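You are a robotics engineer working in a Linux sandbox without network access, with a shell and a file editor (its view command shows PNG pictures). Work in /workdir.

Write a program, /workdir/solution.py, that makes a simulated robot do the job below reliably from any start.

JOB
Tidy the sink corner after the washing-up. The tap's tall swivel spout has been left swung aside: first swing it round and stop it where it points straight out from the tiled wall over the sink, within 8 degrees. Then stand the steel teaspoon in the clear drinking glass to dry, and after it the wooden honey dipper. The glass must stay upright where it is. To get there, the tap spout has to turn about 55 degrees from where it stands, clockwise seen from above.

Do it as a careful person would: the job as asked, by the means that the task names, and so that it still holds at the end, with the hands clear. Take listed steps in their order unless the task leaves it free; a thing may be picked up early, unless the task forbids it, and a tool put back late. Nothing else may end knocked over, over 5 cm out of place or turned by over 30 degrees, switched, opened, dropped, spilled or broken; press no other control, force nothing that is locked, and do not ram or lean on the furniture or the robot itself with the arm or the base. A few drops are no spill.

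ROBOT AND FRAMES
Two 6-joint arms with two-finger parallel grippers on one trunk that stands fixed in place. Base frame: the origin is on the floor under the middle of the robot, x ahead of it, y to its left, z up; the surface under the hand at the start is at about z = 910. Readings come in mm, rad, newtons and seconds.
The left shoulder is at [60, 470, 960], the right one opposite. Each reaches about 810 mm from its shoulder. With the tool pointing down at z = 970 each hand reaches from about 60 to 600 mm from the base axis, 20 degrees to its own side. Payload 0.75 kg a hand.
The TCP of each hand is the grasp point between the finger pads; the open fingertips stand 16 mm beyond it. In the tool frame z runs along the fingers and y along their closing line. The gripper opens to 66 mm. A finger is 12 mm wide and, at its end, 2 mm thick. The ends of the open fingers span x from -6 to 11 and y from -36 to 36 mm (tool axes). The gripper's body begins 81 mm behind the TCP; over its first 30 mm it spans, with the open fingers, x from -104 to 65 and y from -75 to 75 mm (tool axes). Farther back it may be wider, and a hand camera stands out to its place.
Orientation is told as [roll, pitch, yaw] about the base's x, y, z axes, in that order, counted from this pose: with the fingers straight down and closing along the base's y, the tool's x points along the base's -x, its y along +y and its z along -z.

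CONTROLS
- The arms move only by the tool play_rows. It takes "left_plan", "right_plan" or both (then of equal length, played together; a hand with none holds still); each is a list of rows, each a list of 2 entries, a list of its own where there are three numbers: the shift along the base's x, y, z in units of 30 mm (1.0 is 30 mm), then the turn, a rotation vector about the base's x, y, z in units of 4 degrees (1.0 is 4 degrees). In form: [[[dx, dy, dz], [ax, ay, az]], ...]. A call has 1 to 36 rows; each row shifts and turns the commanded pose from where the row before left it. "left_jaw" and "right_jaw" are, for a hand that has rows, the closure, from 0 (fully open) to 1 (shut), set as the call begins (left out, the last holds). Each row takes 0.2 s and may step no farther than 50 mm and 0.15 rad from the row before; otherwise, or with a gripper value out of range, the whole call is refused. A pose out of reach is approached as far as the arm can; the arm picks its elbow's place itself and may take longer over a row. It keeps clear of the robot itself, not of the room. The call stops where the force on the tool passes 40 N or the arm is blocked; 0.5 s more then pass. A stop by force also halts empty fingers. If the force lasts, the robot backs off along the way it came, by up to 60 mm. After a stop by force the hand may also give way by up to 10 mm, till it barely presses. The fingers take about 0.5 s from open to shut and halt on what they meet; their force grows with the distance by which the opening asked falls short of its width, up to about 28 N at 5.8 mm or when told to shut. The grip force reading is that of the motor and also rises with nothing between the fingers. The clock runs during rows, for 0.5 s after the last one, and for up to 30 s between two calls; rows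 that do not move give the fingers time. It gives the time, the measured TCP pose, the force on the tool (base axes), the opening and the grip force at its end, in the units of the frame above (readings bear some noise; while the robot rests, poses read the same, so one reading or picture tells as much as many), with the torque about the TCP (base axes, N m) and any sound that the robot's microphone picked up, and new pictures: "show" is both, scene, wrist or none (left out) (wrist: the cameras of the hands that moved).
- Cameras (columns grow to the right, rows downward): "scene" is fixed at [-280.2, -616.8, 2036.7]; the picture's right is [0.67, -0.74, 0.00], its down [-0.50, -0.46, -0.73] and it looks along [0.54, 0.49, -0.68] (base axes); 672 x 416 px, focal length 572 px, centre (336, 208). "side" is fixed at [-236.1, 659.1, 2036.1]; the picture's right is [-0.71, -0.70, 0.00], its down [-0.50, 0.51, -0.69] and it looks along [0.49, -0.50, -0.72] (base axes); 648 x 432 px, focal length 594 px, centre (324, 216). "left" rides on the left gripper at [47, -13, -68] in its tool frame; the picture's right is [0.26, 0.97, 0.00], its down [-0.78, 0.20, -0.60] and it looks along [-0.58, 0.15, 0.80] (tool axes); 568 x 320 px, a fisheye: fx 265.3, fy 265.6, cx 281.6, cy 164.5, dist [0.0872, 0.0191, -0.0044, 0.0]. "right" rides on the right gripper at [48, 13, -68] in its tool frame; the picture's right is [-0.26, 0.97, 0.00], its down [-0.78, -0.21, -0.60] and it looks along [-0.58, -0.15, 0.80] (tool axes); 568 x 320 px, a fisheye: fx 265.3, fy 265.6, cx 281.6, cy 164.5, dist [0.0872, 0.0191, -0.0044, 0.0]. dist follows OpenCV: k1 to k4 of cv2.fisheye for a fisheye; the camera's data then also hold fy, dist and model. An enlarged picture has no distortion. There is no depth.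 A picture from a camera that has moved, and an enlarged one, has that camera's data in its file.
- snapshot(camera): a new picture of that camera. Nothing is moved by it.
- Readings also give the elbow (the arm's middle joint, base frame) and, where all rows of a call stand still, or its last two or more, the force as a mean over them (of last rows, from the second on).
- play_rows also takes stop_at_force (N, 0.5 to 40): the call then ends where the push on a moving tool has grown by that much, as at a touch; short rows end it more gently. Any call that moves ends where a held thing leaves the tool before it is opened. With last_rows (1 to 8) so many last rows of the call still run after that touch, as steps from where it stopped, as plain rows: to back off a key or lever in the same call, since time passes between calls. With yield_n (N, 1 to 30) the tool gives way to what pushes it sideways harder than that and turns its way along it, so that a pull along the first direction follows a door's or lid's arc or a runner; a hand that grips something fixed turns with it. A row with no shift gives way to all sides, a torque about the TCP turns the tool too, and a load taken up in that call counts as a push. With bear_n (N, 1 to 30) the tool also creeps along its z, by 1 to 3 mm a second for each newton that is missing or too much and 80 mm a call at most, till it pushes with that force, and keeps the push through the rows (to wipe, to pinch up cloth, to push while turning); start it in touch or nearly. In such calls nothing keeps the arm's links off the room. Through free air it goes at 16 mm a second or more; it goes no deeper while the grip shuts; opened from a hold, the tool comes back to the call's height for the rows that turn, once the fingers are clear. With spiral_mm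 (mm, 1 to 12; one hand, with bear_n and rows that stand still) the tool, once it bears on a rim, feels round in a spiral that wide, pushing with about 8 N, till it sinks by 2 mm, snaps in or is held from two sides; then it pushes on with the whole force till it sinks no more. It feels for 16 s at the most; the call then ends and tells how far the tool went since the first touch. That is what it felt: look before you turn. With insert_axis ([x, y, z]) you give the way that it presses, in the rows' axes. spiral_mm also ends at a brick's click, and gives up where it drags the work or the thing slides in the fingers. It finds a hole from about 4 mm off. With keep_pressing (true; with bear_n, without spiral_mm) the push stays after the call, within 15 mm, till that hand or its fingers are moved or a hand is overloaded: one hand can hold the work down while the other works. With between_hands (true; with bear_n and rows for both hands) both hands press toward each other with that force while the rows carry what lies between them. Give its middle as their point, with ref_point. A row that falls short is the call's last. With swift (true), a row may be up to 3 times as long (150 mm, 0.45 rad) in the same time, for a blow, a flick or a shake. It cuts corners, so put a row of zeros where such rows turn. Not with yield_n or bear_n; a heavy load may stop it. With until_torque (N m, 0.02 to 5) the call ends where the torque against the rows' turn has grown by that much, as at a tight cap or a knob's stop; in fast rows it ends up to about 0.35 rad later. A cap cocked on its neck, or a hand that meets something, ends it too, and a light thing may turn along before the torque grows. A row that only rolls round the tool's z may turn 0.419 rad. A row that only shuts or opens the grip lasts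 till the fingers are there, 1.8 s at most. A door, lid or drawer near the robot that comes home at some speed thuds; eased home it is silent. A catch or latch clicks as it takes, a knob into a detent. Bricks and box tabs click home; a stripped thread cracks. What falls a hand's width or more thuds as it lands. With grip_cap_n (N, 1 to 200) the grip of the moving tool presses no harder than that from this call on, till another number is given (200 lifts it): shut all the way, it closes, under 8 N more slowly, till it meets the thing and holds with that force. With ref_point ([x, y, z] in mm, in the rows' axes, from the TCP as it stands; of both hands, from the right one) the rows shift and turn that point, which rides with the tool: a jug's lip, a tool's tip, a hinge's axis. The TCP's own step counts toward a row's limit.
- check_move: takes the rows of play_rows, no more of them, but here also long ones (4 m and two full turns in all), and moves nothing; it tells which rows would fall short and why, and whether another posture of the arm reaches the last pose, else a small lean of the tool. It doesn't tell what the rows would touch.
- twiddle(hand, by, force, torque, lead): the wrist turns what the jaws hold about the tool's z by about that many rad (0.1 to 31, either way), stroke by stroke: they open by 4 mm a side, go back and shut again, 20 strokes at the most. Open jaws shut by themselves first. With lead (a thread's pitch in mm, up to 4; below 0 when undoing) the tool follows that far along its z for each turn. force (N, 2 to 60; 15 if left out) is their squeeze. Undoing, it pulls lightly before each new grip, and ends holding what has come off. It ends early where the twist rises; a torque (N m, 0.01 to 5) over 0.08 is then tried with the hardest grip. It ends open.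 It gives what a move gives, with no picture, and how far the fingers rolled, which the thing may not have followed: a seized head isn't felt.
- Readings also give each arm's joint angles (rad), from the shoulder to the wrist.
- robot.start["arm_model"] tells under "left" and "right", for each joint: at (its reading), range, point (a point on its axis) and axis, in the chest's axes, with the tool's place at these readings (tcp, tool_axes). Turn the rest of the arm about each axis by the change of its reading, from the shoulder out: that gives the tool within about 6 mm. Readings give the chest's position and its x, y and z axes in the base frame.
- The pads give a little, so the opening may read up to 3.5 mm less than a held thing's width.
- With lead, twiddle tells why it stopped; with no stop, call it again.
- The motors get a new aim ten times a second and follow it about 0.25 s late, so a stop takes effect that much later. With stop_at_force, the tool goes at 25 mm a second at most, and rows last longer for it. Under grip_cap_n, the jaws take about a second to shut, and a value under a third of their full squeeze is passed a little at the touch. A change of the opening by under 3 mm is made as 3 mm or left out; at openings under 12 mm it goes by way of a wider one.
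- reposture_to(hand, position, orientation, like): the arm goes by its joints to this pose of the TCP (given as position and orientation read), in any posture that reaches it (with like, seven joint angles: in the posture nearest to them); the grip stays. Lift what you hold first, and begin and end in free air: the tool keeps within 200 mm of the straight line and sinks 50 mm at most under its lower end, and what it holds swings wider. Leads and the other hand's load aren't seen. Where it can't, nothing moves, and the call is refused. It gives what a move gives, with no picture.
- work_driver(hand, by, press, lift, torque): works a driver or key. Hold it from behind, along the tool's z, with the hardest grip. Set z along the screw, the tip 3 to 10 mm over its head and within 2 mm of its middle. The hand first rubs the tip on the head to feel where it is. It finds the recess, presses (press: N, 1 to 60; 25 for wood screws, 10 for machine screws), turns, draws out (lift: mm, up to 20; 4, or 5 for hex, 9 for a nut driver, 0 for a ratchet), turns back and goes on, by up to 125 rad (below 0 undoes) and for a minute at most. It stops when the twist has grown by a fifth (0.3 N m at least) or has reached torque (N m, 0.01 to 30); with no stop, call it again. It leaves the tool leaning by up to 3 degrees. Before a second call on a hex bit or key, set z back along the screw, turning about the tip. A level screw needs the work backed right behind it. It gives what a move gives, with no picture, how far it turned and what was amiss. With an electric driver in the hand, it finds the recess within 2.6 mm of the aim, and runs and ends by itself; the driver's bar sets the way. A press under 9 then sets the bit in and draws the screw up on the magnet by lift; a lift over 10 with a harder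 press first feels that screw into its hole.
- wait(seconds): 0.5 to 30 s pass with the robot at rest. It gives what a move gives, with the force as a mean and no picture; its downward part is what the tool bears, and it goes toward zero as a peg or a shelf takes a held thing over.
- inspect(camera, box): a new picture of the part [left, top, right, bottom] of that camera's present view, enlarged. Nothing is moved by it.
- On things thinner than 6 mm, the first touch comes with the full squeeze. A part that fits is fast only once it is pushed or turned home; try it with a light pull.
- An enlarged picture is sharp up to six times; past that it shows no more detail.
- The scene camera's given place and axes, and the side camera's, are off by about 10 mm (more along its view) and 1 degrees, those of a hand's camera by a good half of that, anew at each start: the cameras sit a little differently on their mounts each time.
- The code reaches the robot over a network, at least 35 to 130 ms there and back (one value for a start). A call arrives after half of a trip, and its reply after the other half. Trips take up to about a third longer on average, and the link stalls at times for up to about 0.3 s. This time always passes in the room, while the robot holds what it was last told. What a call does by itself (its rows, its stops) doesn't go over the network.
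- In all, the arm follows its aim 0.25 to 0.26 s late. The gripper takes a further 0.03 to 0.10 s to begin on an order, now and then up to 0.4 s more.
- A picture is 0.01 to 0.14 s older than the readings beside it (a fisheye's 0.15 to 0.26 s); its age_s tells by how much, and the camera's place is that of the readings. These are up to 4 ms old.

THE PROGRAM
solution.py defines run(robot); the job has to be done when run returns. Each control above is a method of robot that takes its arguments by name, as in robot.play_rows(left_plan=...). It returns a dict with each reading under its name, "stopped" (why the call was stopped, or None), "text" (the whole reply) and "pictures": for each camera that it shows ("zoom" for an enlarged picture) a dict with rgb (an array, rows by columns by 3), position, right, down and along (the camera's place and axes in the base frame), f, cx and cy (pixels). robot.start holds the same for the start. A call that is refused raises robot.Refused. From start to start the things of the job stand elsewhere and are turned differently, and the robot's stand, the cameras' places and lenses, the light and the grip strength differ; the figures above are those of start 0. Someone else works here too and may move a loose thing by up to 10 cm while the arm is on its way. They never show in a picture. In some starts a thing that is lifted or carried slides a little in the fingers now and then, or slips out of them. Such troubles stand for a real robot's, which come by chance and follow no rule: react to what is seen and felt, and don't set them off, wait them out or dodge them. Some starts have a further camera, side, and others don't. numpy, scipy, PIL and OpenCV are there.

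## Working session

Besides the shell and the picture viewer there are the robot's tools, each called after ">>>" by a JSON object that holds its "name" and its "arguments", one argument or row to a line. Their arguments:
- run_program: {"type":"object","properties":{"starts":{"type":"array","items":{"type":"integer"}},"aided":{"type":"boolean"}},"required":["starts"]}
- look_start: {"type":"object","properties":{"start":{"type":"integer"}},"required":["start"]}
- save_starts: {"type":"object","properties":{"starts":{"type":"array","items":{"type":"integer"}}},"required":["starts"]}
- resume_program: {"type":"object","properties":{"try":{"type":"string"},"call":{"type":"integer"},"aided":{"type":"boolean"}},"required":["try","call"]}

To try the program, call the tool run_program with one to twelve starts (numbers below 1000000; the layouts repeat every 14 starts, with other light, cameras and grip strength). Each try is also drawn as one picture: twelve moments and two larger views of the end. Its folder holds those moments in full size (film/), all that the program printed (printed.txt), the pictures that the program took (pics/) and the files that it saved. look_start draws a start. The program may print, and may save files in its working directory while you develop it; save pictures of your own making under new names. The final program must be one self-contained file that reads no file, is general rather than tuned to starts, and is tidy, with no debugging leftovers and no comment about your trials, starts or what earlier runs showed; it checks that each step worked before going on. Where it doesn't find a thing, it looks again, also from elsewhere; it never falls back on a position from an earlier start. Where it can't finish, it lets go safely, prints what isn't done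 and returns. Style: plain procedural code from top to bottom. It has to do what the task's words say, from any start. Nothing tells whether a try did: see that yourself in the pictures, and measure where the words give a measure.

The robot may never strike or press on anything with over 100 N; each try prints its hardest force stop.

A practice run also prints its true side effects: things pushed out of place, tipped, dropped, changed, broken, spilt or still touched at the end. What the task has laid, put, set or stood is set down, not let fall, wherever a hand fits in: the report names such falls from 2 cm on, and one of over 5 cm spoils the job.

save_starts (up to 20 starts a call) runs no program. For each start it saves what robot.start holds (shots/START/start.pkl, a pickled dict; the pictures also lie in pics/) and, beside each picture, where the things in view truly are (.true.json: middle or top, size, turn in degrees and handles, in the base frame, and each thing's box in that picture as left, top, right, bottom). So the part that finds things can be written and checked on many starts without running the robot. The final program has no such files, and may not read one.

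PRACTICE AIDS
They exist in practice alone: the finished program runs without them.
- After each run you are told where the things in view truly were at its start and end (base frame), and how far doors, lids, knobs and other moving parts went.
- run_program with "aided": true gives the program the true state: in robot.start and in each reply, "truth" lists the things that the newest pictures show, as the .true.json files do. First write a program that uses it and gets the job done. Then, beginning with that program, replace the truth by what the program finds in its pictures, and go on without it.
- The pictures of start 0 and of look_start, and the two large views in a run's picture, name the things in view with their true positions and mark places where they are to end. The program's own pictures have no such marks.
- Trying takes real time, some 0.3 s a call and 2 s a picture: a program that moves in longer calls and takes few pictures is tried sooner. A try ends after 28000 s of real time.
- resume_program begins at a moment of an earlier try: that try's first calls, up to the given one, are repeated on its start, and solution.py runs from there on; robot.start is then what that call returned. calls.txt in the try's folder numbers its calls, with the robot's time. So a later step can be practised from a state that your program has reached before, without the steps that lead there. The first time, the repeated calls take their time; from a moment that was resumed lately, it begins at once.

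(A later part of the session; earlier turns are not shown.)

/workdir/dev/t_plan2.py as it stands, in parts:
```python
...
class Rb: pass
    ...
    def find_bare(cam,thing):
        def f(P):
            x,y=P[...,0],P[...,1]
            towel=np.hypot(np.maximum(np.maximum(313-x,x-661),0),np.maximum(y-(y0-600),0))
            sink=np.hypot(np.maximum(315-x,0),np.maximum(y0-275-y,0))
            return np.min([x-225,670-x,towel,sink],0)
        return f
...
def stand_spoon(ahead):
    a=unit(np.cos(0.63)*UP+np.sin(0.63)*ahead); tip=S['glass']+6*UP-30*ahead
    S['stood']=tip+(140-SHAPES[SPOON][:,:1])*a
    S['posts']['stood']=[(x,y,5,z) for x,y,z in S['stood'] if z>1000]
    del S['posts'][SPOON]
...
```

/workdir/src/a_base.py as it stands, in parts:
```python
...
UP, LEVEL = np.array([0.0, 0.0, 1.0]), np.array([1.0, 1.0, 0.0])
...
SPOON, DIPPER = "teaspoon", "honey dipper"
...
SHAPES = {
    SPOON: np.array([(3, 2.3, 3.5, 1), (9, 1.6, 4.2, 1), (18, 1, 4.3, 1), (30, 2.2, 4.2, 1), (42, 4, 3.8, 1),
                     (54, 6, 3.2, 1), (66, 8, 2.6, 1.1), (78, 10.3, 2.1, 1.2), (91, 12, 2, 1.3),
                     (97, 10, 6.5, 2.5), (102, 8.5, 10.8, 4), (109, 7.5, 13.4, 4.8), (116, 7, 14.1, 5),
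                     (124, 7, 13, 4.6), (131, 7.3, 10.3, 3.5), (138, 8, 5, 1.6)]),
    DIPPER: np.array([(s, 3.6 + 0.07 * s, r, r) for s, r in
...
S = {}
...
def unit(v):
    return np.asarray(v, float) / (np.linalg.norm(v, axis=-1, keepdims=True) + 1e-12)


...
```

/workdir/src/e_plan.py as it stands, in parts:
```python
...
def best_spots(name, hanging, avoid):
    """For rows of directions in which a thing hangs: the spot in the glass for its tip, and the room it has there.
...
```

```bash
cd /workdir && cat src/c_vision.py src/d_views.py
```

```text
# ---------------------------------------------------------------- Finding things in pictures

def project(cam, p):
    d = (p - cam["position"]) @ np.array([cam["right"], cam["down"], cam["along"]]).T
    return d[..., :2] * (cam["f"] / np.maximum(d[..., 2:], 1.0)) + [cam["cx"], cam["cy"]]


def back_project(cam, uv, height):
    uv = (np.asarray(uv, float) - [cam["cx"], cam["cy"]]) / cam["f"]
    ray = uv @ np.array([cam["right"], cam["down"]]) + cam["along"]
    return cam["position"] + ray * (height - cam["position"][2]) / np.minimum(ray[..., 2:], -0.05)


def sample(image, uv):
    points = uv.reshape(-1, 2).astype(np.float32)
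    rows = np.pad(points, ((0, -len(points) % 1024), (0, 0))).reshape(-1, 1024, 2)
    values = cv2.remap(image, rows, None, cv2.INTER_LINEAR, borderMode=cv2.BORDER_CONSTANT)
    return values.reshape(-1, image.shape[2])[:len(points)].reshape(*uv.shape[:-1], -1)


def edge_layers(colour):
    """The direction of edges (two layers) and their strength."""
    xx, yy, xy = 0, 0, 0
    for channel in cv2.split(colour):
        shade = np.log(channel + 0.1)
        gx, gy = cv2.Sobel(shade, -1, 1, 0), cv2.Sobel(shade, -1, 0, 1)
        xx, yy, xy = xx + gx * gx / 3, yy + gy * gy / 3, xy + gx * gy / 3
    grey, power = colour.mean(2), xx + yy
    scale = power + 9 * np.median(power[grey >= np.median(grey)]) + 0.01
    return (xx - yy) / scale, 2 * xy / scale, power / scale


def colour_layers(colour, edges):
    """Where the picture shows wood, anything but the bare counter, and green."""
    red, green, blue = cv2.split(np.log(colour + 0.03))
    wood = np.clip((red - blue - 0.17) / 0.2, 0, 1) * np.clip((red - green - 0.06) / 0.08, 0, 1)
    wood *= colour[..., 0] > 0.15
    tint = np.maximum(np.abs(red - green), np.maximum(np.abs(green - blue), np.abs(blue - red)))
    covered = np.clip(np.maximum(edges, np.maximum(tint - 0.15, 0.5 - colour.mean(2)) / 0.2), 0, 1)
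    return wood, covered, np.clip((green - np.maximum(red, blue) - 0.05) / 0.06, 0, 1)


def develop(picture):
    """The picture's camera, its white-balanced colours and its six layers."""
    cam = {key: np.array(picture[key], float) for key in ("position", "right", "down", "along", "f", "cx", "cy")}
    colour = cv2.GaussianBlur(np.asarray(picture["rgb"], np.float32), (0, 0), 0.9)
    some = colour[::2, ::2].reshape(-1, 3)
    colour /= np.median(some[some.mean(1) >= np.percentile(some.mean(1), 65)], 0)
    layers = edge_layers(colour)
    layers = cv2.merge([(FULL * layer).astype(np.int16) for layer in layers + colour_layers(colour, layers[2])])
    return dict(cam, colour=colour, layers={1: cv2.GaussianBlur(layers, (0, 0), 0.5 ** 0.5)})


def layers_at(cam, points, blur):
    """Picture places of the points and the layers there, blurred by about that many mm."""
    pixels = blur * cam["f"] / np.linalg.norm(points.reshape(-1, 3)[::7].mean(0) - cam["position"])
    level = max(1, int(round(2 * np.log2(max(pixels, 0.5)))) + 2)
    stride = 1 if level < 3 else 2 if level < 6 else 4
    if level not in cam["layers"]:
        blurred = cv2.GaussianBlur(cam["layers"][1], (0, 0), (2.0 ** (level - 2) - 0.5) ** 0.5)
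        cam["layers"][level] = blurred[::stride, ::stride].copy()
    uv = project(cam, points)
    return uv, sample(cam["layers"][level], uv / stride) / np.float32(FULL)


def support(cam, curves, blur):
    """For each point of the curves, how clearly an edge of the picture runs along them, from -1 to 1."""
    uv, layers = layers_at(cam, curves, blur)
    t = unit(np.gradient(uv, axis=-2))
    return layers[..., 0] * (t[..., 1] ** 2 - t[..., 0] ** 2) - 2 * layers[..., 1] * t[..., 0] * t[..., 1]


def outline(cam, spine, radius, across=None, thickness=None):
    """The two sides of a round or flattened rod as the camera sees them."""
    side = unit(np.cross(np.gradient(spine, axis=-2), spine - cam["position"]))
    if across is not None:
        share = (side * across[:, None]).sum(-1) ** 2
        radius = np.sqrt(share * radius ** 2 + (1 - share) * thickness ** 2)
    side = side * np.asarray(radius)[..., None]
    return np.stack([spine + side, spine - side], -3)


def search(score, seeds, steps, blur, keep=6):
    """The best row of parameters and its score: the best seeds are refined on ever sharper layers."""
    values = np.concatenate([score(seeds[k:k + 1500], blur) for k in range(0, len(seeds), 1500)])
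    rows = []
    while len(rows) < keep and np.isfinite(values.max()):
        rows.append(seeds[np.argmax(values)])
        values[(np.abs(seeds - rows[-1]) <= 2.5 * np.array(steps)).all(1)] = -np.inf
    rows = np.array(rows)
    moves = lattice(*[(0, -step, step) if step else [0] for step in steps])
    for size in (0.7, 0.7, 0.5, 0.35, 0.35, 0.25, 0.18, 0.12):
        near = rows[:, None] + size * moves
        values = score(near.reshape(-1, len(steps)), size * blur).reshape(len(rows), -1)
        rows = near[np.arange(len(rows)), values.argmax(1)]
    best = values.max(1).argmax()
    return rows[best], values[best].max()


def lattice(*axes):
    return np.stack(np.meshgrid(*axes, indexing="ij"), -1).reshape(-1, len(axes)).astype(float)


def span(middle, reach, step):
    return middle + step * np.arange(-(reach // step), reach // step + 1)


def height(name, s):
    return np.interp(s, *SHAPES[name][:, :2].T)


def thing_spine(name, origin, along, normal):
    """Centre line of a thing whose handle ends over the origin, on a plane with that normal."""
    shape = SHAPES[name]
    return origin[:, None] + shape[:, :1] * along[:, None] + shape[:, 1:2] * normal[:, None]


def lying_spine(thing):
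    along = flat(np.array([thing["heading"]]))
    return thing_spine(thing["name"], thing["point"] - STUB[thing["name"]] * along, along, UP[None])[0]


def thing_match(cam, name, origin, along, normal, blur):
    """How well the handle and the head of the thing show at rows of poses."""
    shape = SHAPES[name]
    spine, across = thing_spine(name, origin, along, normal), unit(np.cross(normal, along))
    edges = support(cam, outline(cam, spine, shape[:, 2], across, shape[:, 3]), blur).mean(1)
    inside = layers_at(cam, spine, blur)[1]
    match = 0.5 * edges + 0.5 * inside[..., 3] if name == DIPPER else edges - inside[..., 3]
    head = shape[:, 0] > NECK
    if name == SPOON:
        crosswise = inside[:, head, 2] - support(cam, spine[:, head], blur)
        match[:, head] = 0.6 * match[:, head] + 0.6 * np.minimum(crosswise, 0.7)
    return match[:, ~head].mean(1), match[:, head].mean(1)


def find_lying(cam, name, xs, ys, headings, stub=None):
    """The thing on the counter with its grip point among the xs and ys; given a stub, the part round that counts."""
    def score(rows, blur):
        ahead = flat(rows[:, 2])
        along, across = ahead * rows[:, 3:], np.cross(UP, ahead)
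        origin = np.c_[rows[:, :2], np.full(len(rows), COUNTER)] - STUB[name] * along
        handle, head = thing_match(cam, name, origin, along, np.broadcast_to(UP, along.shape), blur)
        axes = np.stack([along, across, np.broadcast_to(UP, along.shape)], 1)
        halo, cap = origin[:, None] + HALO @ axes, origin[:, None] + CAP @ axes
        clutter = layers_at(cam, halo, blur)[1][..., layer].mean(1)
        both = handle if headless else 0.5 * np.minimum(handle, head) + 0.25 * (handle + head)
        return 0.85 * both + 0.15 * support(cam, cap, blur).mean(1) - 0.5 * clutter - (rows[:, 3] - 1) ** 2

    def promise(heading):
        ahead = flat(heading)
        marks = (PROBES[:, :1] - STUB[name]) * ahead + PROBES[:, 1:2] * np.cross(UP, ahead) + PROBES[:, 2:] * UP
        seen = layers_at(cam, places[:, None] + marks, step / 2)[1][..., layer]
        return seen[:, :2].min(1) + seen[:, 2] * (not headless) - seen[:, 3:].mean(1)

    headless, beyond = stub == STUB[name], stub - STUB[name] if stub else 0
    step, layer, places = xs[1] - xs[0], 3 if name == DIPPER else 4, lattice(xs, ys, [COUNTER])
    likely = np.argsort(-np.concatenate([promise(heading) for heading in headings]))[:18000]
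    seeds = np.c_[places[likely % len(places), :2], headings[likely // len(places)], np.ones(len(likely))]
    (x, y, heading, scale), sure = search(score, seeds, [step, step, headings[1] - headings[0], 0.06], step / 2)
    point = [x, y, COUNTER] + (scale - 1) * beyond * flat(heading)
    return {"name": name, "point": point, "heading": heading, "sure": sure, "cam": cam}


def glass_match(cam, rim, axis, blur):
    """How well the glass shows with the middle of its rim and its axis at these rows."""
    toward = unit(np.cross(axis, np.cross(cam["position"] - rim, axis)))
    side = np.cross(axis, toward)
    angle = np.linspace(0, 2 * np.pi, 32, endpoint=False)[:, None]
    ring = np.cos(angle) * toward[:, None] + np.sin(angle) * side[:, None]
    depth = np.linspace(12, 80, 5)
    walls = outline(cam, rim[:, None] - depth[:, None] * axis[:, None], GLASS_RADIUS - GLASS_TAPER * depth)
    return (0.7 * support(cam, rim[:, None] + GLASS_RADIUS * ring, blur).mean(1)
            + 0.3 * support(cam, walls, blur).mean((1, 2)))


def find_glass(cam, xs, ys):
    """The foot of the upright glass among the xs and ys, and how sure that is."""
    def score(rows, blur):
        rim = np.c_[rows, np.full(len(rows), COUNTER + GLASS_HEIGHT)]
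        inside = rim[:, None] + np.array([(0, 0, -88), (0, 0, -60), (0, 0, -30), (0, 0, 0)])
        green = layers_at(cam, inside, 5)[1][..., 5].mean(1)
        return glass_match(cam, rim, np.broadcast_to(UP, rim.shape), blur) - 0.3 * green

    step = xs[1] - xs[0]
    row, sure = search(score, lattice(xs, ys), [step, step], step / 2)
    return np.r_[row, COUNTER], sure


def aligned(cam, reach):
    """The camera, shifted and turned so that it sees the glass where that is held to be, and how sure that is."""
    rim = S["glass"] + GLASS_HEIGHT * UP
    sight = unit(rim - cam["position"])
    side = unit(np.cross(UP, sight))
    frame = np.array([side, np.cross(sight, side), sight])
    far = np.linalg.norm(rim - cam["position"]) > 800

    def score(rows, blur):
        axis = unit(UP + np.c_[rows[:, 3:], np.zeros(len(rows))])
        doubt = (rows[:, 2] / 200) ** 2 + (rows[:, 3:] ** 2).sum(1) * (20 if far else 1)
        return glass_match(cam, rim + rows[:, :3] @ frame, axis, blur) - doubt

    seeds = lattice(span(0, reach, 4), span(0, reach, 4), [0] if far else span(0, 40, 20), [0], [0])
    row, sure = search(score, seeds, [4, 4, 12, 0.05, 0.05], 3, keep=4)
    seen, upright = rim + row[:3] @ frame, turn(np.cross(unit(UP + np.r_[row[3:], 0]), UP))
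    moved = {key: upright @ cam[key] for key in ("right", "down", "along")}
    return dict(cam, position=rim + upright @ (cam["position"] - seen), **moved), sure


def find_facing(cam):
    """The heading toward the wall, from the straight edges of the counter and the sink."""
    offsets, lengths = np.meshgrid(span(0, 330, 3), span(0, 300, 25), indexing="ij")

    def score(rows, blur):
        total = 0
        for heading in (rows[:, 0], rows[:, 0] + np.pi / 2):
            lines = (np.array([520, 50, COUNTER]) + lengths[..., None] * flat(heading)[:, None, None]
                     + offsets[..., None] * flat(heading + np.pi / 2)[:, None, None])
            total = total + (np.maximum(support(cam, lines, blur).mean(2), 0) ** 3).sum(1)
        return total

    return search(score, lattice(span(0, 0.5, 0.015)), [0.015], 3, keep=2)[0][0]


def tap_spine(foot, swing):
    """Centre line of the spout, from its foot on the counter and the heading in which it points."""
    t = np.linspace(0, np.pi, 21)
    out = np.r_[np.zeros(9), TAP_BEND * (1 - np.cos(t)), np.full(4, 2 * TAP_BEND)]
    high = np.r_[np.linspace(TAP_FOOT + 10, TAP_SHOULDER, 10)[:-1], TAP_SHOULDER + TAP_BEND * np.sin(t),
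                 np.linspace(TAP_SHOULDER, TAP_MOUTH, 5)[1:]]
    return np.asarray(foot)[..., None, :] + out[:, None] * flat(np.asarray(swing))[..., None, :] + high[:, None] * UP


def tap_match(cam, foot, swing, blur):
    """How well the part of the spout that is in the picture shows, at rows of feet and headings."""
    curves = outline(cam, tap_spine(foot, swing), TAP_TUBE)
    uv = project(cam, curves)
    in_view = ((uv > 0) & (uv < cam["colour"].shape[1::-1])).all(-1).sum((1, 2))
    return support(cam, curves, blur).sum((1, 2)) / np.maximum(0.7 * in_view + 0.3 * curves[0, ..., 0].size, 30)


def find_tap(cam, xs, ys, swing):
    """The spout's foot among the xs and ys, its heading near the given one, and how sure that is."""
    def score(rows, blur):
        doubt = ((rows[:, 2] - COUNTER) / 200) ** 2 + ((rows[:, 3] - swing) / 0.5) ** 2
        return tap_match(cam, rows[:, :3], rows[:, 3], blur) - doubt

    x, y = search(score, lattice(xs, ys, [COUNTER], span(swing, 0.2, 0.1)), [6, 6, 0, 0.06], 3)[0][:2]
    seeds = lattice(span(x, 20, 4), span(y, 20, 4), span(COUNTER, 28, 4), [swing])
    row, sure = search(score, seeds, [3, 3, 3, 0.04], 2.5, keep=3)
    return row[:3], row[3], sure


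def find_swing(cam, foot, swing, reach):
    """The heading of the spout on that foot, within reach of the given one, and how sure that is."""
    def score(rows, blur):
        doubt = (rows[:, 1] / 100) ** 2 + 0.1 * np.minimum((rows[:, 0] / 0.4) ** 2, 1)
        return tap_match(cam, foot + rows[:, 1:] * UP, swing + rows[:, 0], blur) - doubt

    row, sure = search(score, lattice(np.arange(-0.24, reach, 0.03), span(0, 16, 4)), [0.03, 3], 2, keep=3)
    return swing + row[0], sure


def find_mouth(cams, mouth, swing, reach):
    """The point at which to grip the spout, from pictures of a hand near it, and how sure that is."""
    def score(rows, blur):
        heading = swing + rows[:, 3]
        foot = mouth + rows[:, :3] - 2 * TAP_BEND * flat(heading) - TAP_GRIP * UP
        lip = foot + 2 * TAP_BEND * flat(heading) + TAP_MOUTH * UP
        total = -(rows[:, 3] / 0.7) ** 2 - (rows[:, :3] ** 2).sum(1) / (6 * reach) ** 2
        for cam in cams:
            end = lip[:, None] + np.array([-6, 0, 6])[:, None] * unit(np.cross(UP, lip - cam["position"]))[:, None]
            total += (tap_match(cam, foot, heading, blur) + 0.1 * support(cam, end, blur + 1).mean(1)) / len(cams)
        return total

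    step = reach / 9
    row, sure = search(score, lattice(*[span(0, reach, step)] * 3, [0]), [step, step, step, 0.04], step / 2)
    return mouth + row[:3], sure


def finger_edges(depth, width=7.0):
    """The four edges of the fingers in the tool's frame, at these distances from their ends."""
    return np.array([np.c_[x * (FINGER_HALF + 0.29 * depth), y * (width / 2 + 2 + 0.16 * depth), FINGER_END - depth]
                     for x in (-1, 1) for y in (-1, 1)])


def find_held(cams, load, p, R, width, reach):
    """How far the tool truly is from p, the load as it truly sits in it, and how sure each camera is."""
    name, closing = load["name"], np.array([0, 1.0, 0])
    fingers = finger_edges(np.linspace(2, 42, 6), width) @ R.T
    square = unit(np.cross(load["along"], closing))
    face = square if width > ON_EDGE else np.cross(square, load["along"])

    def placed(rows):
        spin = turn(rows[:, 4:5] * closing + rows[:, 5:6] * square)
        return spin @ load["along"], spin @ face * rows[:, 6:]

    def matches(rows, blur):
        along, normal = placed(rows)
        origin = p + rows[:, :3] + (load["grip"] - rows[:, 3:4] * along - height(name, rows[:, 3:4]) * normal) @ R.T
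        values = []
        for cam in cams:
            handle, head = thing_match(cam, name, origin, along @ R.T, normal @ R.T, blur)
            edges = support(cam, (p + rows[:, :3])[:, None, None] + fingers, blur).mean(2)
            values.append(0.3 * handle + 0.45 * head + 0.25 * edges.reshape(-1, 2, 2).max(2).mean(1))
        return np.array(values)

    def score(rows, blur):
        leeway = [5 * reach + 20, 5 * reach + 20, 3 * reach + 20, 90, 1.5, 0.6 if width > ON_EDGE else 1.2, 12]
        return matches(rows, blur).sum(0) - (((rows - [0, 0, 0, load["stub"], 0, 0, side]) / leeway) ** 2).sum(1)

    step, side = 6 if reach > 20 else 3, np.sign(square @ load["normal"])
    sides = [1, -1] if name == SPOON else [side]
    seeds = lattice(span(0, reach, step), span(0, reach, step), span(0, 0.7 * reach, step),
                    [load["stub"]], span(0, 0.37, 0.12), [0], sides)
    row = search(score, seeds, [step, step, step, step, 0.08, 0.04, 0], 0.6 * step, keep=4)[0]
    along, normal = placed(row[None])
    return row[:3], dict(load, along=along[0], normal=normal[0], stub=row[3]), matches(row[None], 0.5)[:, 0]


def find_stood(cams, earlier, name, glass):
    """The thing's centre line in the glass, from the foot of that, and how much better it shows than earlier."""
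    def placed(rows):
        tip = np.c_[rows[:, :2], np.full(len(rows), GLASS_FLOOR + 2)]
        along = unit(tip - GLASS_HEIGHT * UP - rows[:, 3:4] * flat(rows[:, 2]))
        normal = (turn(rows[:, 4:] * along) @ unit(np.cross(along, flat(rows[:, 2] + np.pi / 2)))[..., None])[..., 0]
        return glass + tip - LENGTH * along - height(name, LENGTH) * normal, along, normal

    def matches(rows, blur):
        place, values = placed(rows), []
        for cam in cams:
            old = earlier.get(cam["name"])
            before = np.mean(thing_match(old, name, *place, blur), 0) if old else 0.15
            values.append(np.mean(thing_match(cam, name, *place, blur), 0) - np.maximum(before, 0))
        return np.reshape(values, (len(cams), len(rows)))

    def score(rows, blur):
        outside = np.maximum(np.hypot(rows[:, 0], rows[:, 1]) - 33, 0) + np.maximum(rows[:, 3] - 37, 0)
        return matches(rows, blur).sum(0) - outside / 20

    seeds = lattice(span(0, 30, 6), span(0, 30, 6), span(0, np.pi, 0.15), [22, 33], [0, np.pi / 2, np.pi, -np.pi / 2])
    row = search(score, seeds, [6, 6, 0.15, 4, 0.5], 3, keep=4)[0][None]
    return thing_spine(name, *placed(row))[0] - glass, matches(row, 0.5)[:, 0]


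def find_bystanders(cam):
    """Upright cylinders (x, y, radius, top) round the tall soap bottle and the low sponge, known by their green."""
    green = (cam["layers"][1][..., 5] > FULL / 2).astype(np.uint8)
    count, labels = cv2.connectedComponents(cv2.morphologyEx(green, cv2.MORPH_OPEN, np.ones((5, 5))))
    posts = []
    for k in range(1, count):
        rows, columns = np.nonzero(labels == k)
        colour = np.median(cam["colour"][rows, columns], 0) + 0.03
        tall = colour.mean() > 1.6 * np.log(colour[1] / colour[0])
        points = back_project(cam, np.c_[columns, rows], COUNTER + (55 if tall else 30))
        if len(rows) * (np.linalg.norm(points[0] - cam["position"]) / cam["f"]) ** 2 < 500:
            continue
        if tall:
            posts.append((*points.mean(0)[:2], 58, COUNTER + 170))
        else:
            posts += [(x, y, 18, COUNTER + 35) for x, y in 35 * np.unique(np.round(points[:, :2] / 35), axis=0)]
    return posts


def find_bare(thing):
    """A function that tells how far points lie inside the stretch of bare counter on which the thing lies."""
    cam, xs, ys = thing["cam"], span(thing["point"][0], 400, 4), span(thing["point"][1], 400, 4)
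    places = lattice(xs, ys, [COUNTER])
    uv, layers = layers_at(cam, places, 3)
    bright = sample(cam["colour"], uv).mean(1)
    spine = lying_spine(thing)
    gap = np.linalg.norm(places[:, None, :2] - spine[:, :2], axis=-1).min(1)
    bare = (layers[:, 4] < 0.3) & (bright > 0.7 * np.median(bright[(gap > 25) & (gap < 45)]))
    labels = cv2.connectedComponents(bare.reshape(len(xs), -1).astype(np.uint8), connectivity=4)[1].ravel()
    around = np.bincount(labels[bare & (gap < 45)], minlength=1).argmax()
    free = ((labels == around) & bare) | (gap < 28)
    depth = 4 * cv2.distanceTransform(free.reshape(len(xs), -1).astype(np.uint8), cv2.DIST_L2, 3)
    return lambda points: sample(depth.T[..., None].copy(), (points[..., :2] - [xs[0], ys[0]]) / 4)[..., 0]


# ---------------------------------------------------------------- Taking pictures

def call(name, **args):
    reply = getattr(S["robot"], name)(**args)
    if "left_position" in reply:
        S["last"] = reply
    return reply


def lens(cam):
    optics = np.array([[cam["f"], 0, cam["cx"]], [0, cam["f"], cam["cy"]], [0, 0, 1]])
    return optics @ [cam["right"], cam["down"], cam["along"]]


def fixed_view(camera, low, high, zoom):
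    """What a fixed camera shows of a box in the room, pieced together from enlarged pictures, or None."""
    whole = S["robot"].start["pictures"][camera]
    size = np.array(whole["rgb"].shape[1::-1])
    view = dict(whole, position=whole["position"] + S["drift"][camera], rgb=None)
    uv = project(view, lattice(*zip(low, high)))
    first, last = np.clip([uv.min(0), uv.max(0)], 0, size).astype(int)
    if (last - first).min() < 12:
        return None
    view.update(f=zoom * whole["f"], cx=zoom * (whole["cx"] - first[0]), cy=zoom * (whole["cy"] - first[1]))
    counts = np.ceil((last - first) * zoom / size - 0.2).astype(int)
    tile = (last - first) / np.maximum(counts, 1)
    corners = first + tile * lattice(*map(range, counts)) if counts.max() > 1 else []
    extent = [int(v) for v in zoom * (last - first - 1)]
    for a, b in [(first, last)] + [(corner, corner + tile + 1) for corner in corners]:
        part = call("inspect", camera=camera, box=[int(v) for v in (*a, *np.minimum(b, size))])["pictures"]["zoom"]
        piece = cv2.warpPerspective(part["rgb"].astype(np.float32), lens(view) @ np.linalg.inv(lens(part)),
                                    extent, flags=cv2.INTER_NEAREST, borderValue=[255] * 3)
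        good = piece.max(2) < 250
        if view["rgb"] is None:
            view["rgb"] = piece
        elif good.any():
            view["rgb"][good] = piece[good] * np.median((view["rgb"][good] + 1) / (piece[good] + 1), 0)
    return dict(develop(view), name=camera)


def fixed_views(low, high, zoom):
    views = [fixed_view(camera, low, high, zoom) for camera in S["drift"]]
    return [view for view in views if view is not None]


def hand_view(hand):
    """An undistorted picture of the middle of the hand camera's view."""
    rows, columns = S["robot"].start["pictures"][hand]["rgb"].shape[:2]
    box = [(columns - rows) // 2, 0, (columns + rows) // 2, rows]
    return dict(develop(call("inspect", camera=hand, box=box)["pictures"]["zoom"]), name=hand)
```

```bash
cd /workdir && cat src/z_debug.py; ls dev; cat dev/t_plan2.py dev/t_plan3.py dev/brief.sh dev/t_rel.py; ls runs | tail; nproc
```

```text
# ---------------------------------------------------------------- debugging only
import resource as _rs, pickle as _pk, traceback as _tb, time as _time
np.set_printoptions(precision=1, suppress=True, linewidth=220)
_N, _T, _LOG, _K = [], {}, [], [0]
NO_SIDE = False
TAP_ONLY = False


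def _note(*a):
    _N.append("%5.0f #%d " % (S["last"]["time_s"], _K[0]) + " ".join(("%.2f" % x if isinstance(x, (float, np.floating)) else str(x)) for x in a))


_print = print
def print(*a):
    _note("PRINT", *a); _print(*a)


def _slim(cam):
    return {k: v for k, v in cam.items() if k not in ("layers", "colour")}


_develop = develop
def develop(picture):
    jpg = cv2.imencode(".jpg", np.clip(picture["rgb"], 0, 255).astype(np.uint8)[..., ::-1], [cv2.IMWRITE_JPEG_QUALITY, 93])[1]
    return dict(_develop(picture), jpg=jpg)


def _keep(tag, cams, **more):
    _LOG.append(dict(tag=tag, t=S["last"]["time_s"], k=_K[0], cams=[_slim(c) for c in cams], T=dict(_T), glass=S["glass"], **more))


_call = call
def call(name, **args):
    r = _call(name, **args); _K[0] += 1
    for t in r.get("truth") or []:
        _T[t["name"]] = t
    if r.get("stopped"):
        _note("STOPPED", r["stopped"], [(h, r[h + "_force"], inverse(h, *pose(h))[1].round()) for h in OTHER if h + "_plan" in args])
    return r


def _wrap(name, after):
    f = globals()[name]
    def g(*a, **k):
        r = f(*a, **k)
        try:
            after(r, *a, **k)
        except Exception:
            _note("debug error", name, _tb.format_exc()[-300:])
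        return r
    globals()[name] = g


def _true_point(n):
    if n not in _T: return np.zeros(3), 0
    h = np.radians(_T[n]["yaw"]); return np.array(_T[n]["centre"]) + (STUB[n] - 70) * flat(h), h
def _tv(n):
    if n not in _T or "tumbler" not in _T: return ""
    return "true %s tilt %s yaw %s z %s glass %s" % (np.array(_T[n]["centre"]) - _T["tumbler"]["centre"] + [0, 0, 46], _T[n].get("tilt"), _T[n].get("yaw"), _T[n].get("foot_top_z"), _T["tumbler"]["centre"][:2])
def _lying(r, cam, n, xs, ys, hs, close=None):
    p, h = _true_point(n)
    _note("  lying", n[:3], cam["name"], "close" if close else "", "err", (r["point"] - p)[:2], "%.0f" % np.degrees(wrap(r["heading"] - h)), "sure", r["sure"])
    _keep("lying", [cam], r={k: v for k, v in r.items() if k != "cam"}, close=close)
_wrap("find_lying", _lying)
_wrap("find_glass", lambda r, cam, *a: _note("  glass", cam["name"], (r[0] - _T.get("tumbler", {"centre": 0})["centre"])[:2], r[1]))
_wrap("find_tap", lambda r, cam, *a: (_note("  tap", cam["name"], r[0], np.degrees(r[1]), r[2]), _keep("tap", [cam], r=r)))
def _mouth(r, cams, m, sw, reach):
    _note("  mouth", r[0] - (_T["tap spout"]["handles"][0] if _T else m), r[1]); _keep("mouth", cams[-1:], r=r, swing=sw)
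_wrap("find_mouth", _mouth)
_wrap("lead_spout", lambda r, depth: _note("led", np.degrees(S["tap"][1] - S["facing"]) - 180, "facing", np.degrees(S["facing"])))
_wrap("find_swing", lambda r, cam, foot, swing, reach: (_note("  swing", cam["name"], np.degrees(r[0]) - 180, r[1], "led", np.degrees(swing) - 180), _keep("swing", [cam], foot=foot, swing=swing, reach=reach, facing=S["facing"])))
_wrap("spout_error", lambda r, reach: _note("SPOUT", np.degrees(r), "true", _T.get("tap spout", {}).get("now")))
_wrap("plan_pick", lambda r, th: _note("PLAN", th["name"], r["hand"], "cost", r["cost"], "tilt", np.degrees(r["load"]["tilt"]), "side", np.sign(r["load"]["along"][0]), "stub", r["load"]["stub"], "roll", r["roll"], "lay", r["lay"]))
_wrap("touch_down", lambda r, hand, e: _note("  touch", pose(hand)[0] - e, S["last"][hand + "_force"]))
_wrap("jaws", lambda r, hand, w, **k: w == 0 and _note("  shut", S["last"][hand + "_width"], S["last"][hand + "_grip_force"]))
_wrap("aligned", lambda r, cam, *a: (_AL.append("%s %.2f" % (cam["name"], r[1])), r[1] <= 0.48 and _keep("unaligned", [cam], r=r[1:])))
_AL = []
def _held(r, cams, load, p, R, width, reach):
    tip = p + r[0] + R @ load_points(r[1], LENGTH) - S["glass"]; mid = p + r[0] + R @ load_points(r[1], 70) - S["glass"]
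    _note("  held", width, _AL, "sure", np.round(r[2] * 100), "d", r[0], "stub", r[1]["stub"], "turn %.0f" % np.degrees(np.arccos(min(1, r[1]["along"] @ load["along"]))), "tip", tip, "mid", mid, _tv(load["name"])); _AL.clear()
    _keep("held", cams, r=r, load=load, p=p, R=R, reach=reach, width=width)
_wrap("find_held", _held)
def _stood(r, cams, earlier, n, g):
    d = r[0][0] - r[0][-1]
    _note("STOOD", _AL, np.round(r[1] * 100), "hd %.0f" % np.degrees(np.arctan2(-d[1], -d[0])), "mid", r[0][6], _tv(n)); _AL.clear()
    _keep("stood", cams, r=r, name=n, earlier={k: _slim(v) for k, v in earlier.items()})
_wrap("find_stood", _stood)
_wrap("lay_down", lambda r, hand, load, p, R: _note("LAID"))
_wrap("sink", lambda r, hand, goal, step: step != 3 and _note("  sink", step, "blocked" if r else "", pose(hand)[0] - goal, S["last"][hand + "_force"]))
_wrap("slide", lambda r, hand, p, R, **k: k.get("tries", 0) > 4 and _note("  fine", pose(hand)[0] - p))
_lower_in = lower_in
def lower_in(hand, held):
    st = held["stand"]; h = st["hanging"]
    _note("SPOT", st["spot"], "lean %.0f@%.0f" % (np.degrees(np.arccos(-h[2])), np.degrees(np.arctan2(-h[1], -h[0]))), "err %.0f" % np.degrees(np.linalg.norm(lean_error(hand, held))), "pitch %.0f" % np.degrees(-np.arcsin(pose(hand)[1][2, 2])), "short", placing(held["load"], st["R"][None], st["spot"])[1], "room", best_spots(held["load"]["name"], h[None], np.zeros(3))[1], "cost", st["cost"])
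    return _lower_in(hand, held)
if TAP_ONLY:
    def put_in_glass(name): pass
_setup = setup
def setup(robot):
    _setup(robot)
    for t in robot.start.get("truth") or []:
        _T[t["name"]] = t
    if NO_SIDE: S["drift"].pop("side", None)
_run = run
def run(robot):
    t0 = _time.time()
    try:
        _run(robot)
    except Exception:
        _note("CRASH", _tb.format_exc()); raise
    finally:
        _note("END real %.0f cpu %.0f rss %d" % (_time.time() - t0, _time.process_time(), _rs.getrusage(0).ru_maxrss // 1024), _tv(SPOON), "|", _tv(DIPPER))
        open("notes.txt", "w").write("\n".join(_N) + "\n"); _pk.dump(_LOG, open("log.pkl", "wb"))
base.py
brief.sh
e1.py
e2.py
exp_common.py
lib.py
move.py
plan.py
sub.py
t_bare.py
t_body.py
t_body2.py
t_by.py
t_close.py
t_col.py
t_edge.py
t_feat.py
t_gshape.py
t_hand.py
t_held.py
t_hull.py
t_ik.py
t_lay.py
t_ly.py
t_lying.py
t_mem.py
t_mouth.py
t_mouth2.py
t_plan.py
t_plan2.py
t_plan3.py
t_rel.py
t_same.py
t_scene.py
t_shape.py
t_stood.py
t_survey.py
t_swing.py
t_swing2.py
t_tap.py
t_tap2.py
t_tap3.py
t_tap4.py
t_tap5.py
t_tap6.py
vis0.py
exec(open('/workdir/dev/lib.py').read())
class Rb: pass
def world(y0,g):
    rb=Rb(); rb.start=tools.start(0); setup(rb)
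    S.update(wall=830.,tap=(np.array([778,y0,910.]),np.pi),glass=g,posts={'glass':[(g[0],g[1],40,1002)],'by':[(768,y0-540,58,1080)]+[(708+a,y0-400+b,18,945) for a in(-18,18) for b in(-35,0,35)]})
    global find_bare
    def find_bare(cam,thing):
        def f(P):
            x,y=P[...,0],P[...,1]
            towel=np.hypot(np.maximum(np.maximum(313-x,x-661),0),np.maximum(y-(y0-600),0))
            sink=np.hypot(np.maximum(315-x,0),np.maximum(y0-275-y,0))
            return np.min([x-225,670-x,towel,sink],0)
        return f
def thing_at(n,c,h):
    th=dict(name=n,heading=h,point=np.r_[c[:2],910]+(STUB[n]-70)*flat(h),cam=None)
    S['posts'][n]=[(x,y,14,934) for x,y,z in lying_spine(th)[::3]]
    return th
def stand_spoon(ahead):
    a=unit(np.cos(0.63)*UP+np.sin(0.63)*ahead); tip=S['glass']+6*UP-30*ahead
    S['stood']=tip+(140-SHAPES[SPOON][:,:1])*a
    S['posts']['stood']=[(x,y,5,z) for x,y,z in S['stood'] if z>1000]
    del S['posts'][SPOON]
def trial(y0,g,cs,hs,cd,hd,verbose=True):
    world(y0,np.r_[g[:2],910]); ths=[thing_at(SPOON,cs,hs),thing_at(DIPPER,cd,hd)]; out=[]
    for th in ths:
        t0=time.time(); n=th['name']; txt=''; kind=''
        for k in range(3):
            try: pl=plan_pick(th)
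            except Trouble as e: txt+=' NONE'; kind+='X'; pl=None; break
            l=pl['load']; txt+=f" [{pl['hand'][0]} c{pl['cost']:.1f} t{np.degrees(l['tilt']):.0f} s{np.sign(l['along'][0]):.0f} st{l['stub']:.0f} r{np.degrees(pl['roll']):.0f}"
            if pl['lay'] is None: kind+='d'; break
            kind+='R' if pl['roll'] else 'r'
            txt+=f" lay {(pl['lay'][0]-th['point'])[:2]} {np.degrees(wrap(pl['lay'][1]-th['heading'])):.0f}]"
            th=thing_at(n,pl['lay'][0]-(STUB[n]-70)*flat(pl['lay'][1]),pl['lay'][1])
        ahead=flat(0.)
        if pl is not None:
            st=plan_stand(pl['hand'],pl['load']); z=st['R'][:,2]; ahead=unit(z*[1,1,0])
            txt+=f" stand c{st['cost']:.1f} hd{np.degrees(np.arctan2(z[1],z[0])):.0f} pitch{np.degrees(-np.arcsin(z[2])):.0f} tip{st['tip'].round()}]"
            last=dict(S['last']); q=np.zeros(7); q[ACTIVE]=st['q_over']; S['last']=dict(last,**{pl['hand']+'_joint angles':q})
            try: plan_watch(OTHER[pl['hand']],st,[])
            except Trouble: txt+=' NOWATCH'; kind+='W'
            S['last']=last
        if n==SPOON: stand_spoon(ahead)
        if verbose: print('   ',n[:3],txt,round(time.time()-t0,1))
        out.append(kind)
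    return out
if __name__=='__main__':
  for s in range(14):
    T=tools.truth(s); print(s)
    trial(T['tap spout']['pivot'][1],T['tumbler']['centre'],T[SPOON]['centre'],np.radians(T[SPOON]['yaw']),T[DIPPER]['centre'],np.radians(T[DIPPER]['yaw']))
__name__='x'
exec(open('/workdir/dev/t_plan2.py').read())
import collections
rng=np.random.default_rng(1); C=collections.Counter()
def seg(c,h): return np.array(c[:2])+np.linspace(-70,70,8)[:,None]*flat(h)[:2]
n=0
while n<110:
    y0=rng.choice([295,345,395]); g=np.array([rng.uniform(270,600),rng.uniform(-95,y0-320)])
    cs=np.array([rng.uniform(260,500),rng.uniform(-200,50)]); cd=np.array([rng.uniform(340,650),rng.uniform(y0-575,-60)]); hs,hd=rng.uniform(-np.pi,np.pi,2)
    a,b=seg(cs,hs),seg(cd,hd)
    if cdist(a,b).min()<40 or cdist(np.r_[a,b],g[None]).min()<65 or a[:,0].min()<205 or b[:,1].min()<y0-590 or cdist(b,[[708,y0-400]]).min()<65 or (a[:,1]>y0-285).any() and a[:,0].max()>315: continue
    n+=1
    out=trial(y0,g,cs,hs,cd,hd,False); C['s'+out[0]]+=1; C['d'+out[1]]+=1
    if any(c in ''.join(out) for c in 'XW') or max(map(len,out))>2: print(out,y0,g.round(),cs.round(),round(np.degrees(hs)),cd.round(),round(np.degrees(hd)),flush=True)
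print(C)
#!/bin/sh
# brief.sh run : notes without the routine lines
grep -v -E '^ *[0-9]+ #[0-9]+   (tap|glass|swing|mouth|fine|lying (tea|hon) (scene|side))' runs/$1/notes.txt | sed -e "s/'//g" -e 's/  */ /g' -e 's/\[ /[/g' -e 's/ \]/]/g' -e 's/\.0\b//g' -e 's/\.00\b//g' -e 's/ (the readings.*measured one//' -e 's/ glass \[[0-9., -]*\]$//' | cut -c1-${2:-250}
__name__='x'
exec(open('/workdir/dev/t_mouth.py').read())
import os
np.set_printoptions(precision=0,suppress=True)
name=sys.argv[1]; name=DIPPER if name=='d' else SPOON
for run in sorted(os.listdir('/workdir/runs')):
    if run<sys.argv[2] or not os.path.exists(f'/workdir/runs/{run}/log.pkl'): continue
    LL=L(run); hs=[l for l in LL if l['tag']=='held' and l['load']['name']==name]
    st=[l for l in LL if l['tag']=='stood' and l['name']==name and hs and l['k']>hs[-1]['k']]
    if not hs or not st or not st[0]['T']: continue
    l=hs[-1]; d,load,_=l['r']
    P=lambda s: l['p']+d+l['R']@load_points(load,s)-l['glass']
    tip,top=P(140),P(0); lean=(top-tip)[:2]/140
    T=st[0]['T']; c=np.array(T[name]['centre'])-T['tumbler']['centre']+[0,0,46]
    T0=l['T']; c0=np.array(T0[name]['centre'])-T0['tumbler']['centre']+[0,0,46]
    u=unit(lean); along=tip[:2]@u; dist=-along+np.sqrt(max(32**2-tip[:2]@tip[:2]+along**2,0))
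    sp=st[0]['r'][0]; v=sp[0]-sp[-1]
    ang=lambda v: np.degrees(np.arctan2(v[1],v[0]))
    s=np.array(T[SPOON]['centre'])-T['tumbler']['centre']
    print(run[:12].ljust(12),'tip r%2.0f@%4.0f z%2.0f'%(np.hypot(*tip[:2]),ang(tip),tip[2]),'lean %2.0f@%4.0f'%(np.degrees(np.arcsin(np.linalg.norm(lean))),ang(lean)),'d %2.0f'%dist,'ah %4.0f'%ang(l['R'][:,2]),'miderr',P(70)-c0,'| spoon@%4.0f'%ang(s),'end r%2.0f@%4.0f h%3.0f'%(np.hypot(*c[:2]),ang(c),np.diff(T[name]['foot_top_z'])[0]),'seen %2.0f@%4.0f'%(np.degrees(np.arccos(unit(v)[2])),ang(v)))
016_start34
016_start37
016_start38
016_start39
017_start35
017_start36
017_start40
017_start41
017_start42
017_start43
2
```

```bash
cd /workdir && cat dev/lib.py && python - <<'E'
s=open('dev/t_plan2.py').read()
s=s.replace("def find_bare(cam,thing):","def find_bare(thing):")
s=s.replace("""def stand_spoon(ahead):
    a=unit(np.cos(0.63)*UP+np.sin(0.63)*ahead); tip=S['glass']+6*UP-30*ahead
    S['stood']=tip+(140-SHAPES[SPOON][:,:1])*a
    S['posts']['stood']=[(x,y,5,z) for x,y,z in S['stood'] if z>1000]
""","""def stand_spoon(st):
    ahead=unit(-st['hanging']*LEVEL); tip=st['spot']+7*UP
    if NATURAL: tip=7*UP-30*ahead
    a=unit(34*ahead+92*UP-tip)
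    S['stood']=tip+(140-SHAPES[SPOON][:,:1])*a
    S['posts']['stood']=[(x,y,5,z) for x,y,z in S['glass']+S['stood'] if z>1000]
""")
s=s.replace("class Rb: pass","class Rb: pass\nNATURAL='nat' in sys.argv")
s=s.replace("tip{st['tip'].round()}]","spot{st['spot'][:2].round()} lean{np.degrees(np.arccos(-st['hanging'][2])):.0f}@{np.degrees(np.arctan2(-st['hanging'][1],-st['hanging'][0])):.0f} room{best_spots(n,st['hanging'][None],np.zeros(3))[1].round()}]")
s=s.replace("if n==SPOON: stand_spoon(ahead)","if n==SPOON: stand_spoon(st if pl else dict(hanging=np.array([.2,0,-1]),spot=np.zeros(3)))")
open('dev/t_plan2.py','w').write(s)
E
python dev/t_plan2.py
```

```text
import sys,glob,time,pickle; sys.path[:0]=['/workdir','/workdir/dev']
import tools
for _f in sorted(glob.glob('/workdir/src/[a-y]_*.py')): exec(compile(open(_f).read(),_f,'exec'))
np.set_printoptions(precision=2,suppress=True,linewidth=200)
def draw(cam,rgb,curves,scale=1,im=None,col=(255,0,0),r=1):
    if im is None: im=cv2.resize(rgb,None,fx=scale,fy=scale,interpolation=cv2.INTER_CUBIC)
    for u,v in ((project(cam,curves).reshape(-1,2)+.5)*scale-.5):
        if abs(u)<1e4 and abs(v)<1e4: cv2.circle(im,(int(round(u)),int(round(v))),r,col,-1)
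    return im
def lying_curves(cam,th):
    a=flat(np.array([th['heading']])); sh=SHAPES[th['name']]
    sp=thing_spine(th['name'],th['point'][None]-STUB[th['name']]*a,a,UP[None])
    return outline(cam,sp,sh[:,2],np.cross(UP,a),sh[:,3])
def crop(im,uv,h):
    u,v=int(uv[0]),int(uv[1]); u=min(max(u,0),im.shape[1]); v=min(max(v,0),im.shape[0])
    return np.pad(im,((h,h),(h,h),(0,0)))[v:v+2*h,u:u+2*h].copy()
RUN6=(1,2,3,4,5,6,8,9,11,12,13)
def held_curves(cam,name,h):
    sh=SHAPES[name]; o=h['grip']-h['stub']*h['along']-np.interp(h['stub'],*sh[:,:2].T)*h['normal']
    sp=thing_spine(name,o[None],h['along'][None],h['normal'][None])
    return outline(cam,sp,sh[:,2],np.cross(h['normal'],h['along'])[None],sh[:,3]),o
def ring(g): return g+92*UP+GLASS_RADIUS*flat(np.linspace(0,6.28,30))
def fingers(h,load,R):
    depth=np.linspace(2,42,6)[:,None]
    return h['grip']-R@load['grip']+np.array([np.hstack([sx*(5.3+0.29*depth),sy*(5.5+0.16*depth),16-depth]) for sx in(-1,1) for sy in(-1,1)])@R.T
0
    tea  [r c1.1 t10 s1 st42 r0 stand c0.6 hd101 pitch16 spot[-8.  6.] lean9@120 room[4.]] 0.6
    hon  [r c0.9 t15 s1 st24 r0 stand c0.5 hd82 pitch22 spot[10. -2.] lean14@40 room[3.]] 1.1
1
    tea  [l c0.9 t20 s-1 st42 r0 stand c0.4 hd-80 pitch31 spot[ 4. -8.] lean14@-80 room[3.]] 0.6
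    hon  [r c3.3 t10 s1 st24 r0 stand c0.5 hd24 pitch17 spot[-4. 10.] lean14@60 room[3.]] 1.2
2
    tea  [r c0.9 t15 s-1 st42 r0 stand c0.5 hd99 pitch22 spot[-2.  9.] lean9@100 room[4.]] 0.6
    hon  [r c2.0 t-10 s1 st24 r0 stand c0.8 hd118 pitch-16 spot[ -3. -10.] lean9@-140 room[4.]] 1.2
3
    tea  [r c1.4 t20 s-1 st42 r0 stand c0.9 hd16 pitch17 spot[ 2. -9.] lean9@-80 room[4.]] 0.4
    hon  [r c1.6 t10 s1 st24 r0 stand c0.6 hd28 pitch9 spot[ 0. 10.] lean9@100 room[5.]] 0.9
4
    tea  [r c1.9 t15 s1 st42 r0 stand c1.4 hd65 pitch9 spot[-9. -3.] lean9@180 room[4.]] 0.4
    hon  [r c2.6 t30 s-1 st24 r0 stand c0.9 hd58 pitch12 spot[ 10. -10.] lean14@-120 room[2.]] 0.9
5
    tea  [r c1.1 t15 s-1 st42 r0 stand c0.8 hd65 pitch18 spot[-8.  6.] lean9@120 room[4.]] 0.4
    hon  [r c2.3 t-10 s1 st24 r0 stand c1.0 hd86 pitch-15 spot[ -4. -15.] lean9@180 room[2.]] 0.9
6
    tea  [l c1.7 t25 s-1 st42 r0 stand c1.1 hd-22 pitch21 spot[2. 9.] lean9@80 room[4.]] 0.4
    hon  [r c1.1 t20 s-1 st24 r0 stand c0.5 hd68 pitch8 spot[  0. -10.] lean9@-80 room[5.]] 1.6
7
    tea  [r c0.8 t20 s1 st42 r0 stand c0.4 hd26 pitch27 spot[9. 3.] lean9@40 room[4.]] 1.1
    hon  [r c6.2 t-20 s1 st72 r0 lay [-210.   30.] -28] [r c0.9 t20 s1 st24 r0 stand c0.4 hd81 pitch29 spot[-12.   4.] lean14@100 room[3.]] 5.1
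8
    tea  [r c0.8 t15 s-1 st42 r0 stand c0.4 hd81 pitch22 spot[2. 9.] lean9@80 room[4.]] 1.0
    hon  [r c0.9 t15 s-1 st24 r0 stand c0.5 hd18 pitch24 spot[ 8. -9.] lean14@0 room[3.]] 1.8
9
    tea  [r c2.1 t5 s-1 st42 r0 stand c0.7 hd22 pitch16 spot[8. 3.] lean14@20 room[3.]] 0.9
    hon  [r c0.8 t15 s-1 st24 r0 stand c0.5 hd76 pitch18 spot[-12.   3.] lean9@120 room[4.]] 1.9
10
    tea  [r c0.8 t15 s-1 st42 r0 stand c0.4 hd67 pitch26 spot[6. 6.] lean14@60 room[3.]] 1.0
    hon  [r c6.8 t-30 s-1 st86 r0 lay [-120.  -30.] -16] [r c0.8 t20 s-1 st24 r0 stand c0.5 hd14 pitch28 spot[  2. -14.] lean14@-20 room[2.]] 3.5
11
    tea  [r c1.0 t10 s1 st42 r0 stand c0.6 hd99 pitch16 spot[-8.  6.] lean9@120 room[4.]] 0.9
    hon  [r c5.5 t-10 s1 st72 r0 lay [-180.    0.] -1] [r c0.8 t15 s1 st24 r0 stand c0.4 hd86 pitch23 spot[14. -2.] lean14@60 room[3.]] 5.2
12
    tea  [r c1.3 t10 s-1 st42 r0 stand c0.6 hd25 pitch16 spot[ 9. -3.] lean9@0 room[4.]] 0.9
    hon  [r c0.9 t20 s-1 st24 r0 stand c0.4 hd77 pitch17 spot[-10.   0.] lean9@160 room[5.]] 1.6
13
    tea  [l c1.0 t10 s-1 st42 r0 stand c0.7 hd-15 pitch15 spot[9. 2.] lean9@20 room[4.]] 0.5
    hon  [r c2.6 t25 s1 st24 r0 stand c1.1 hd30 pitch8 spot[-4. -8.] lean14@-140 room[3.]] 1.3
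```

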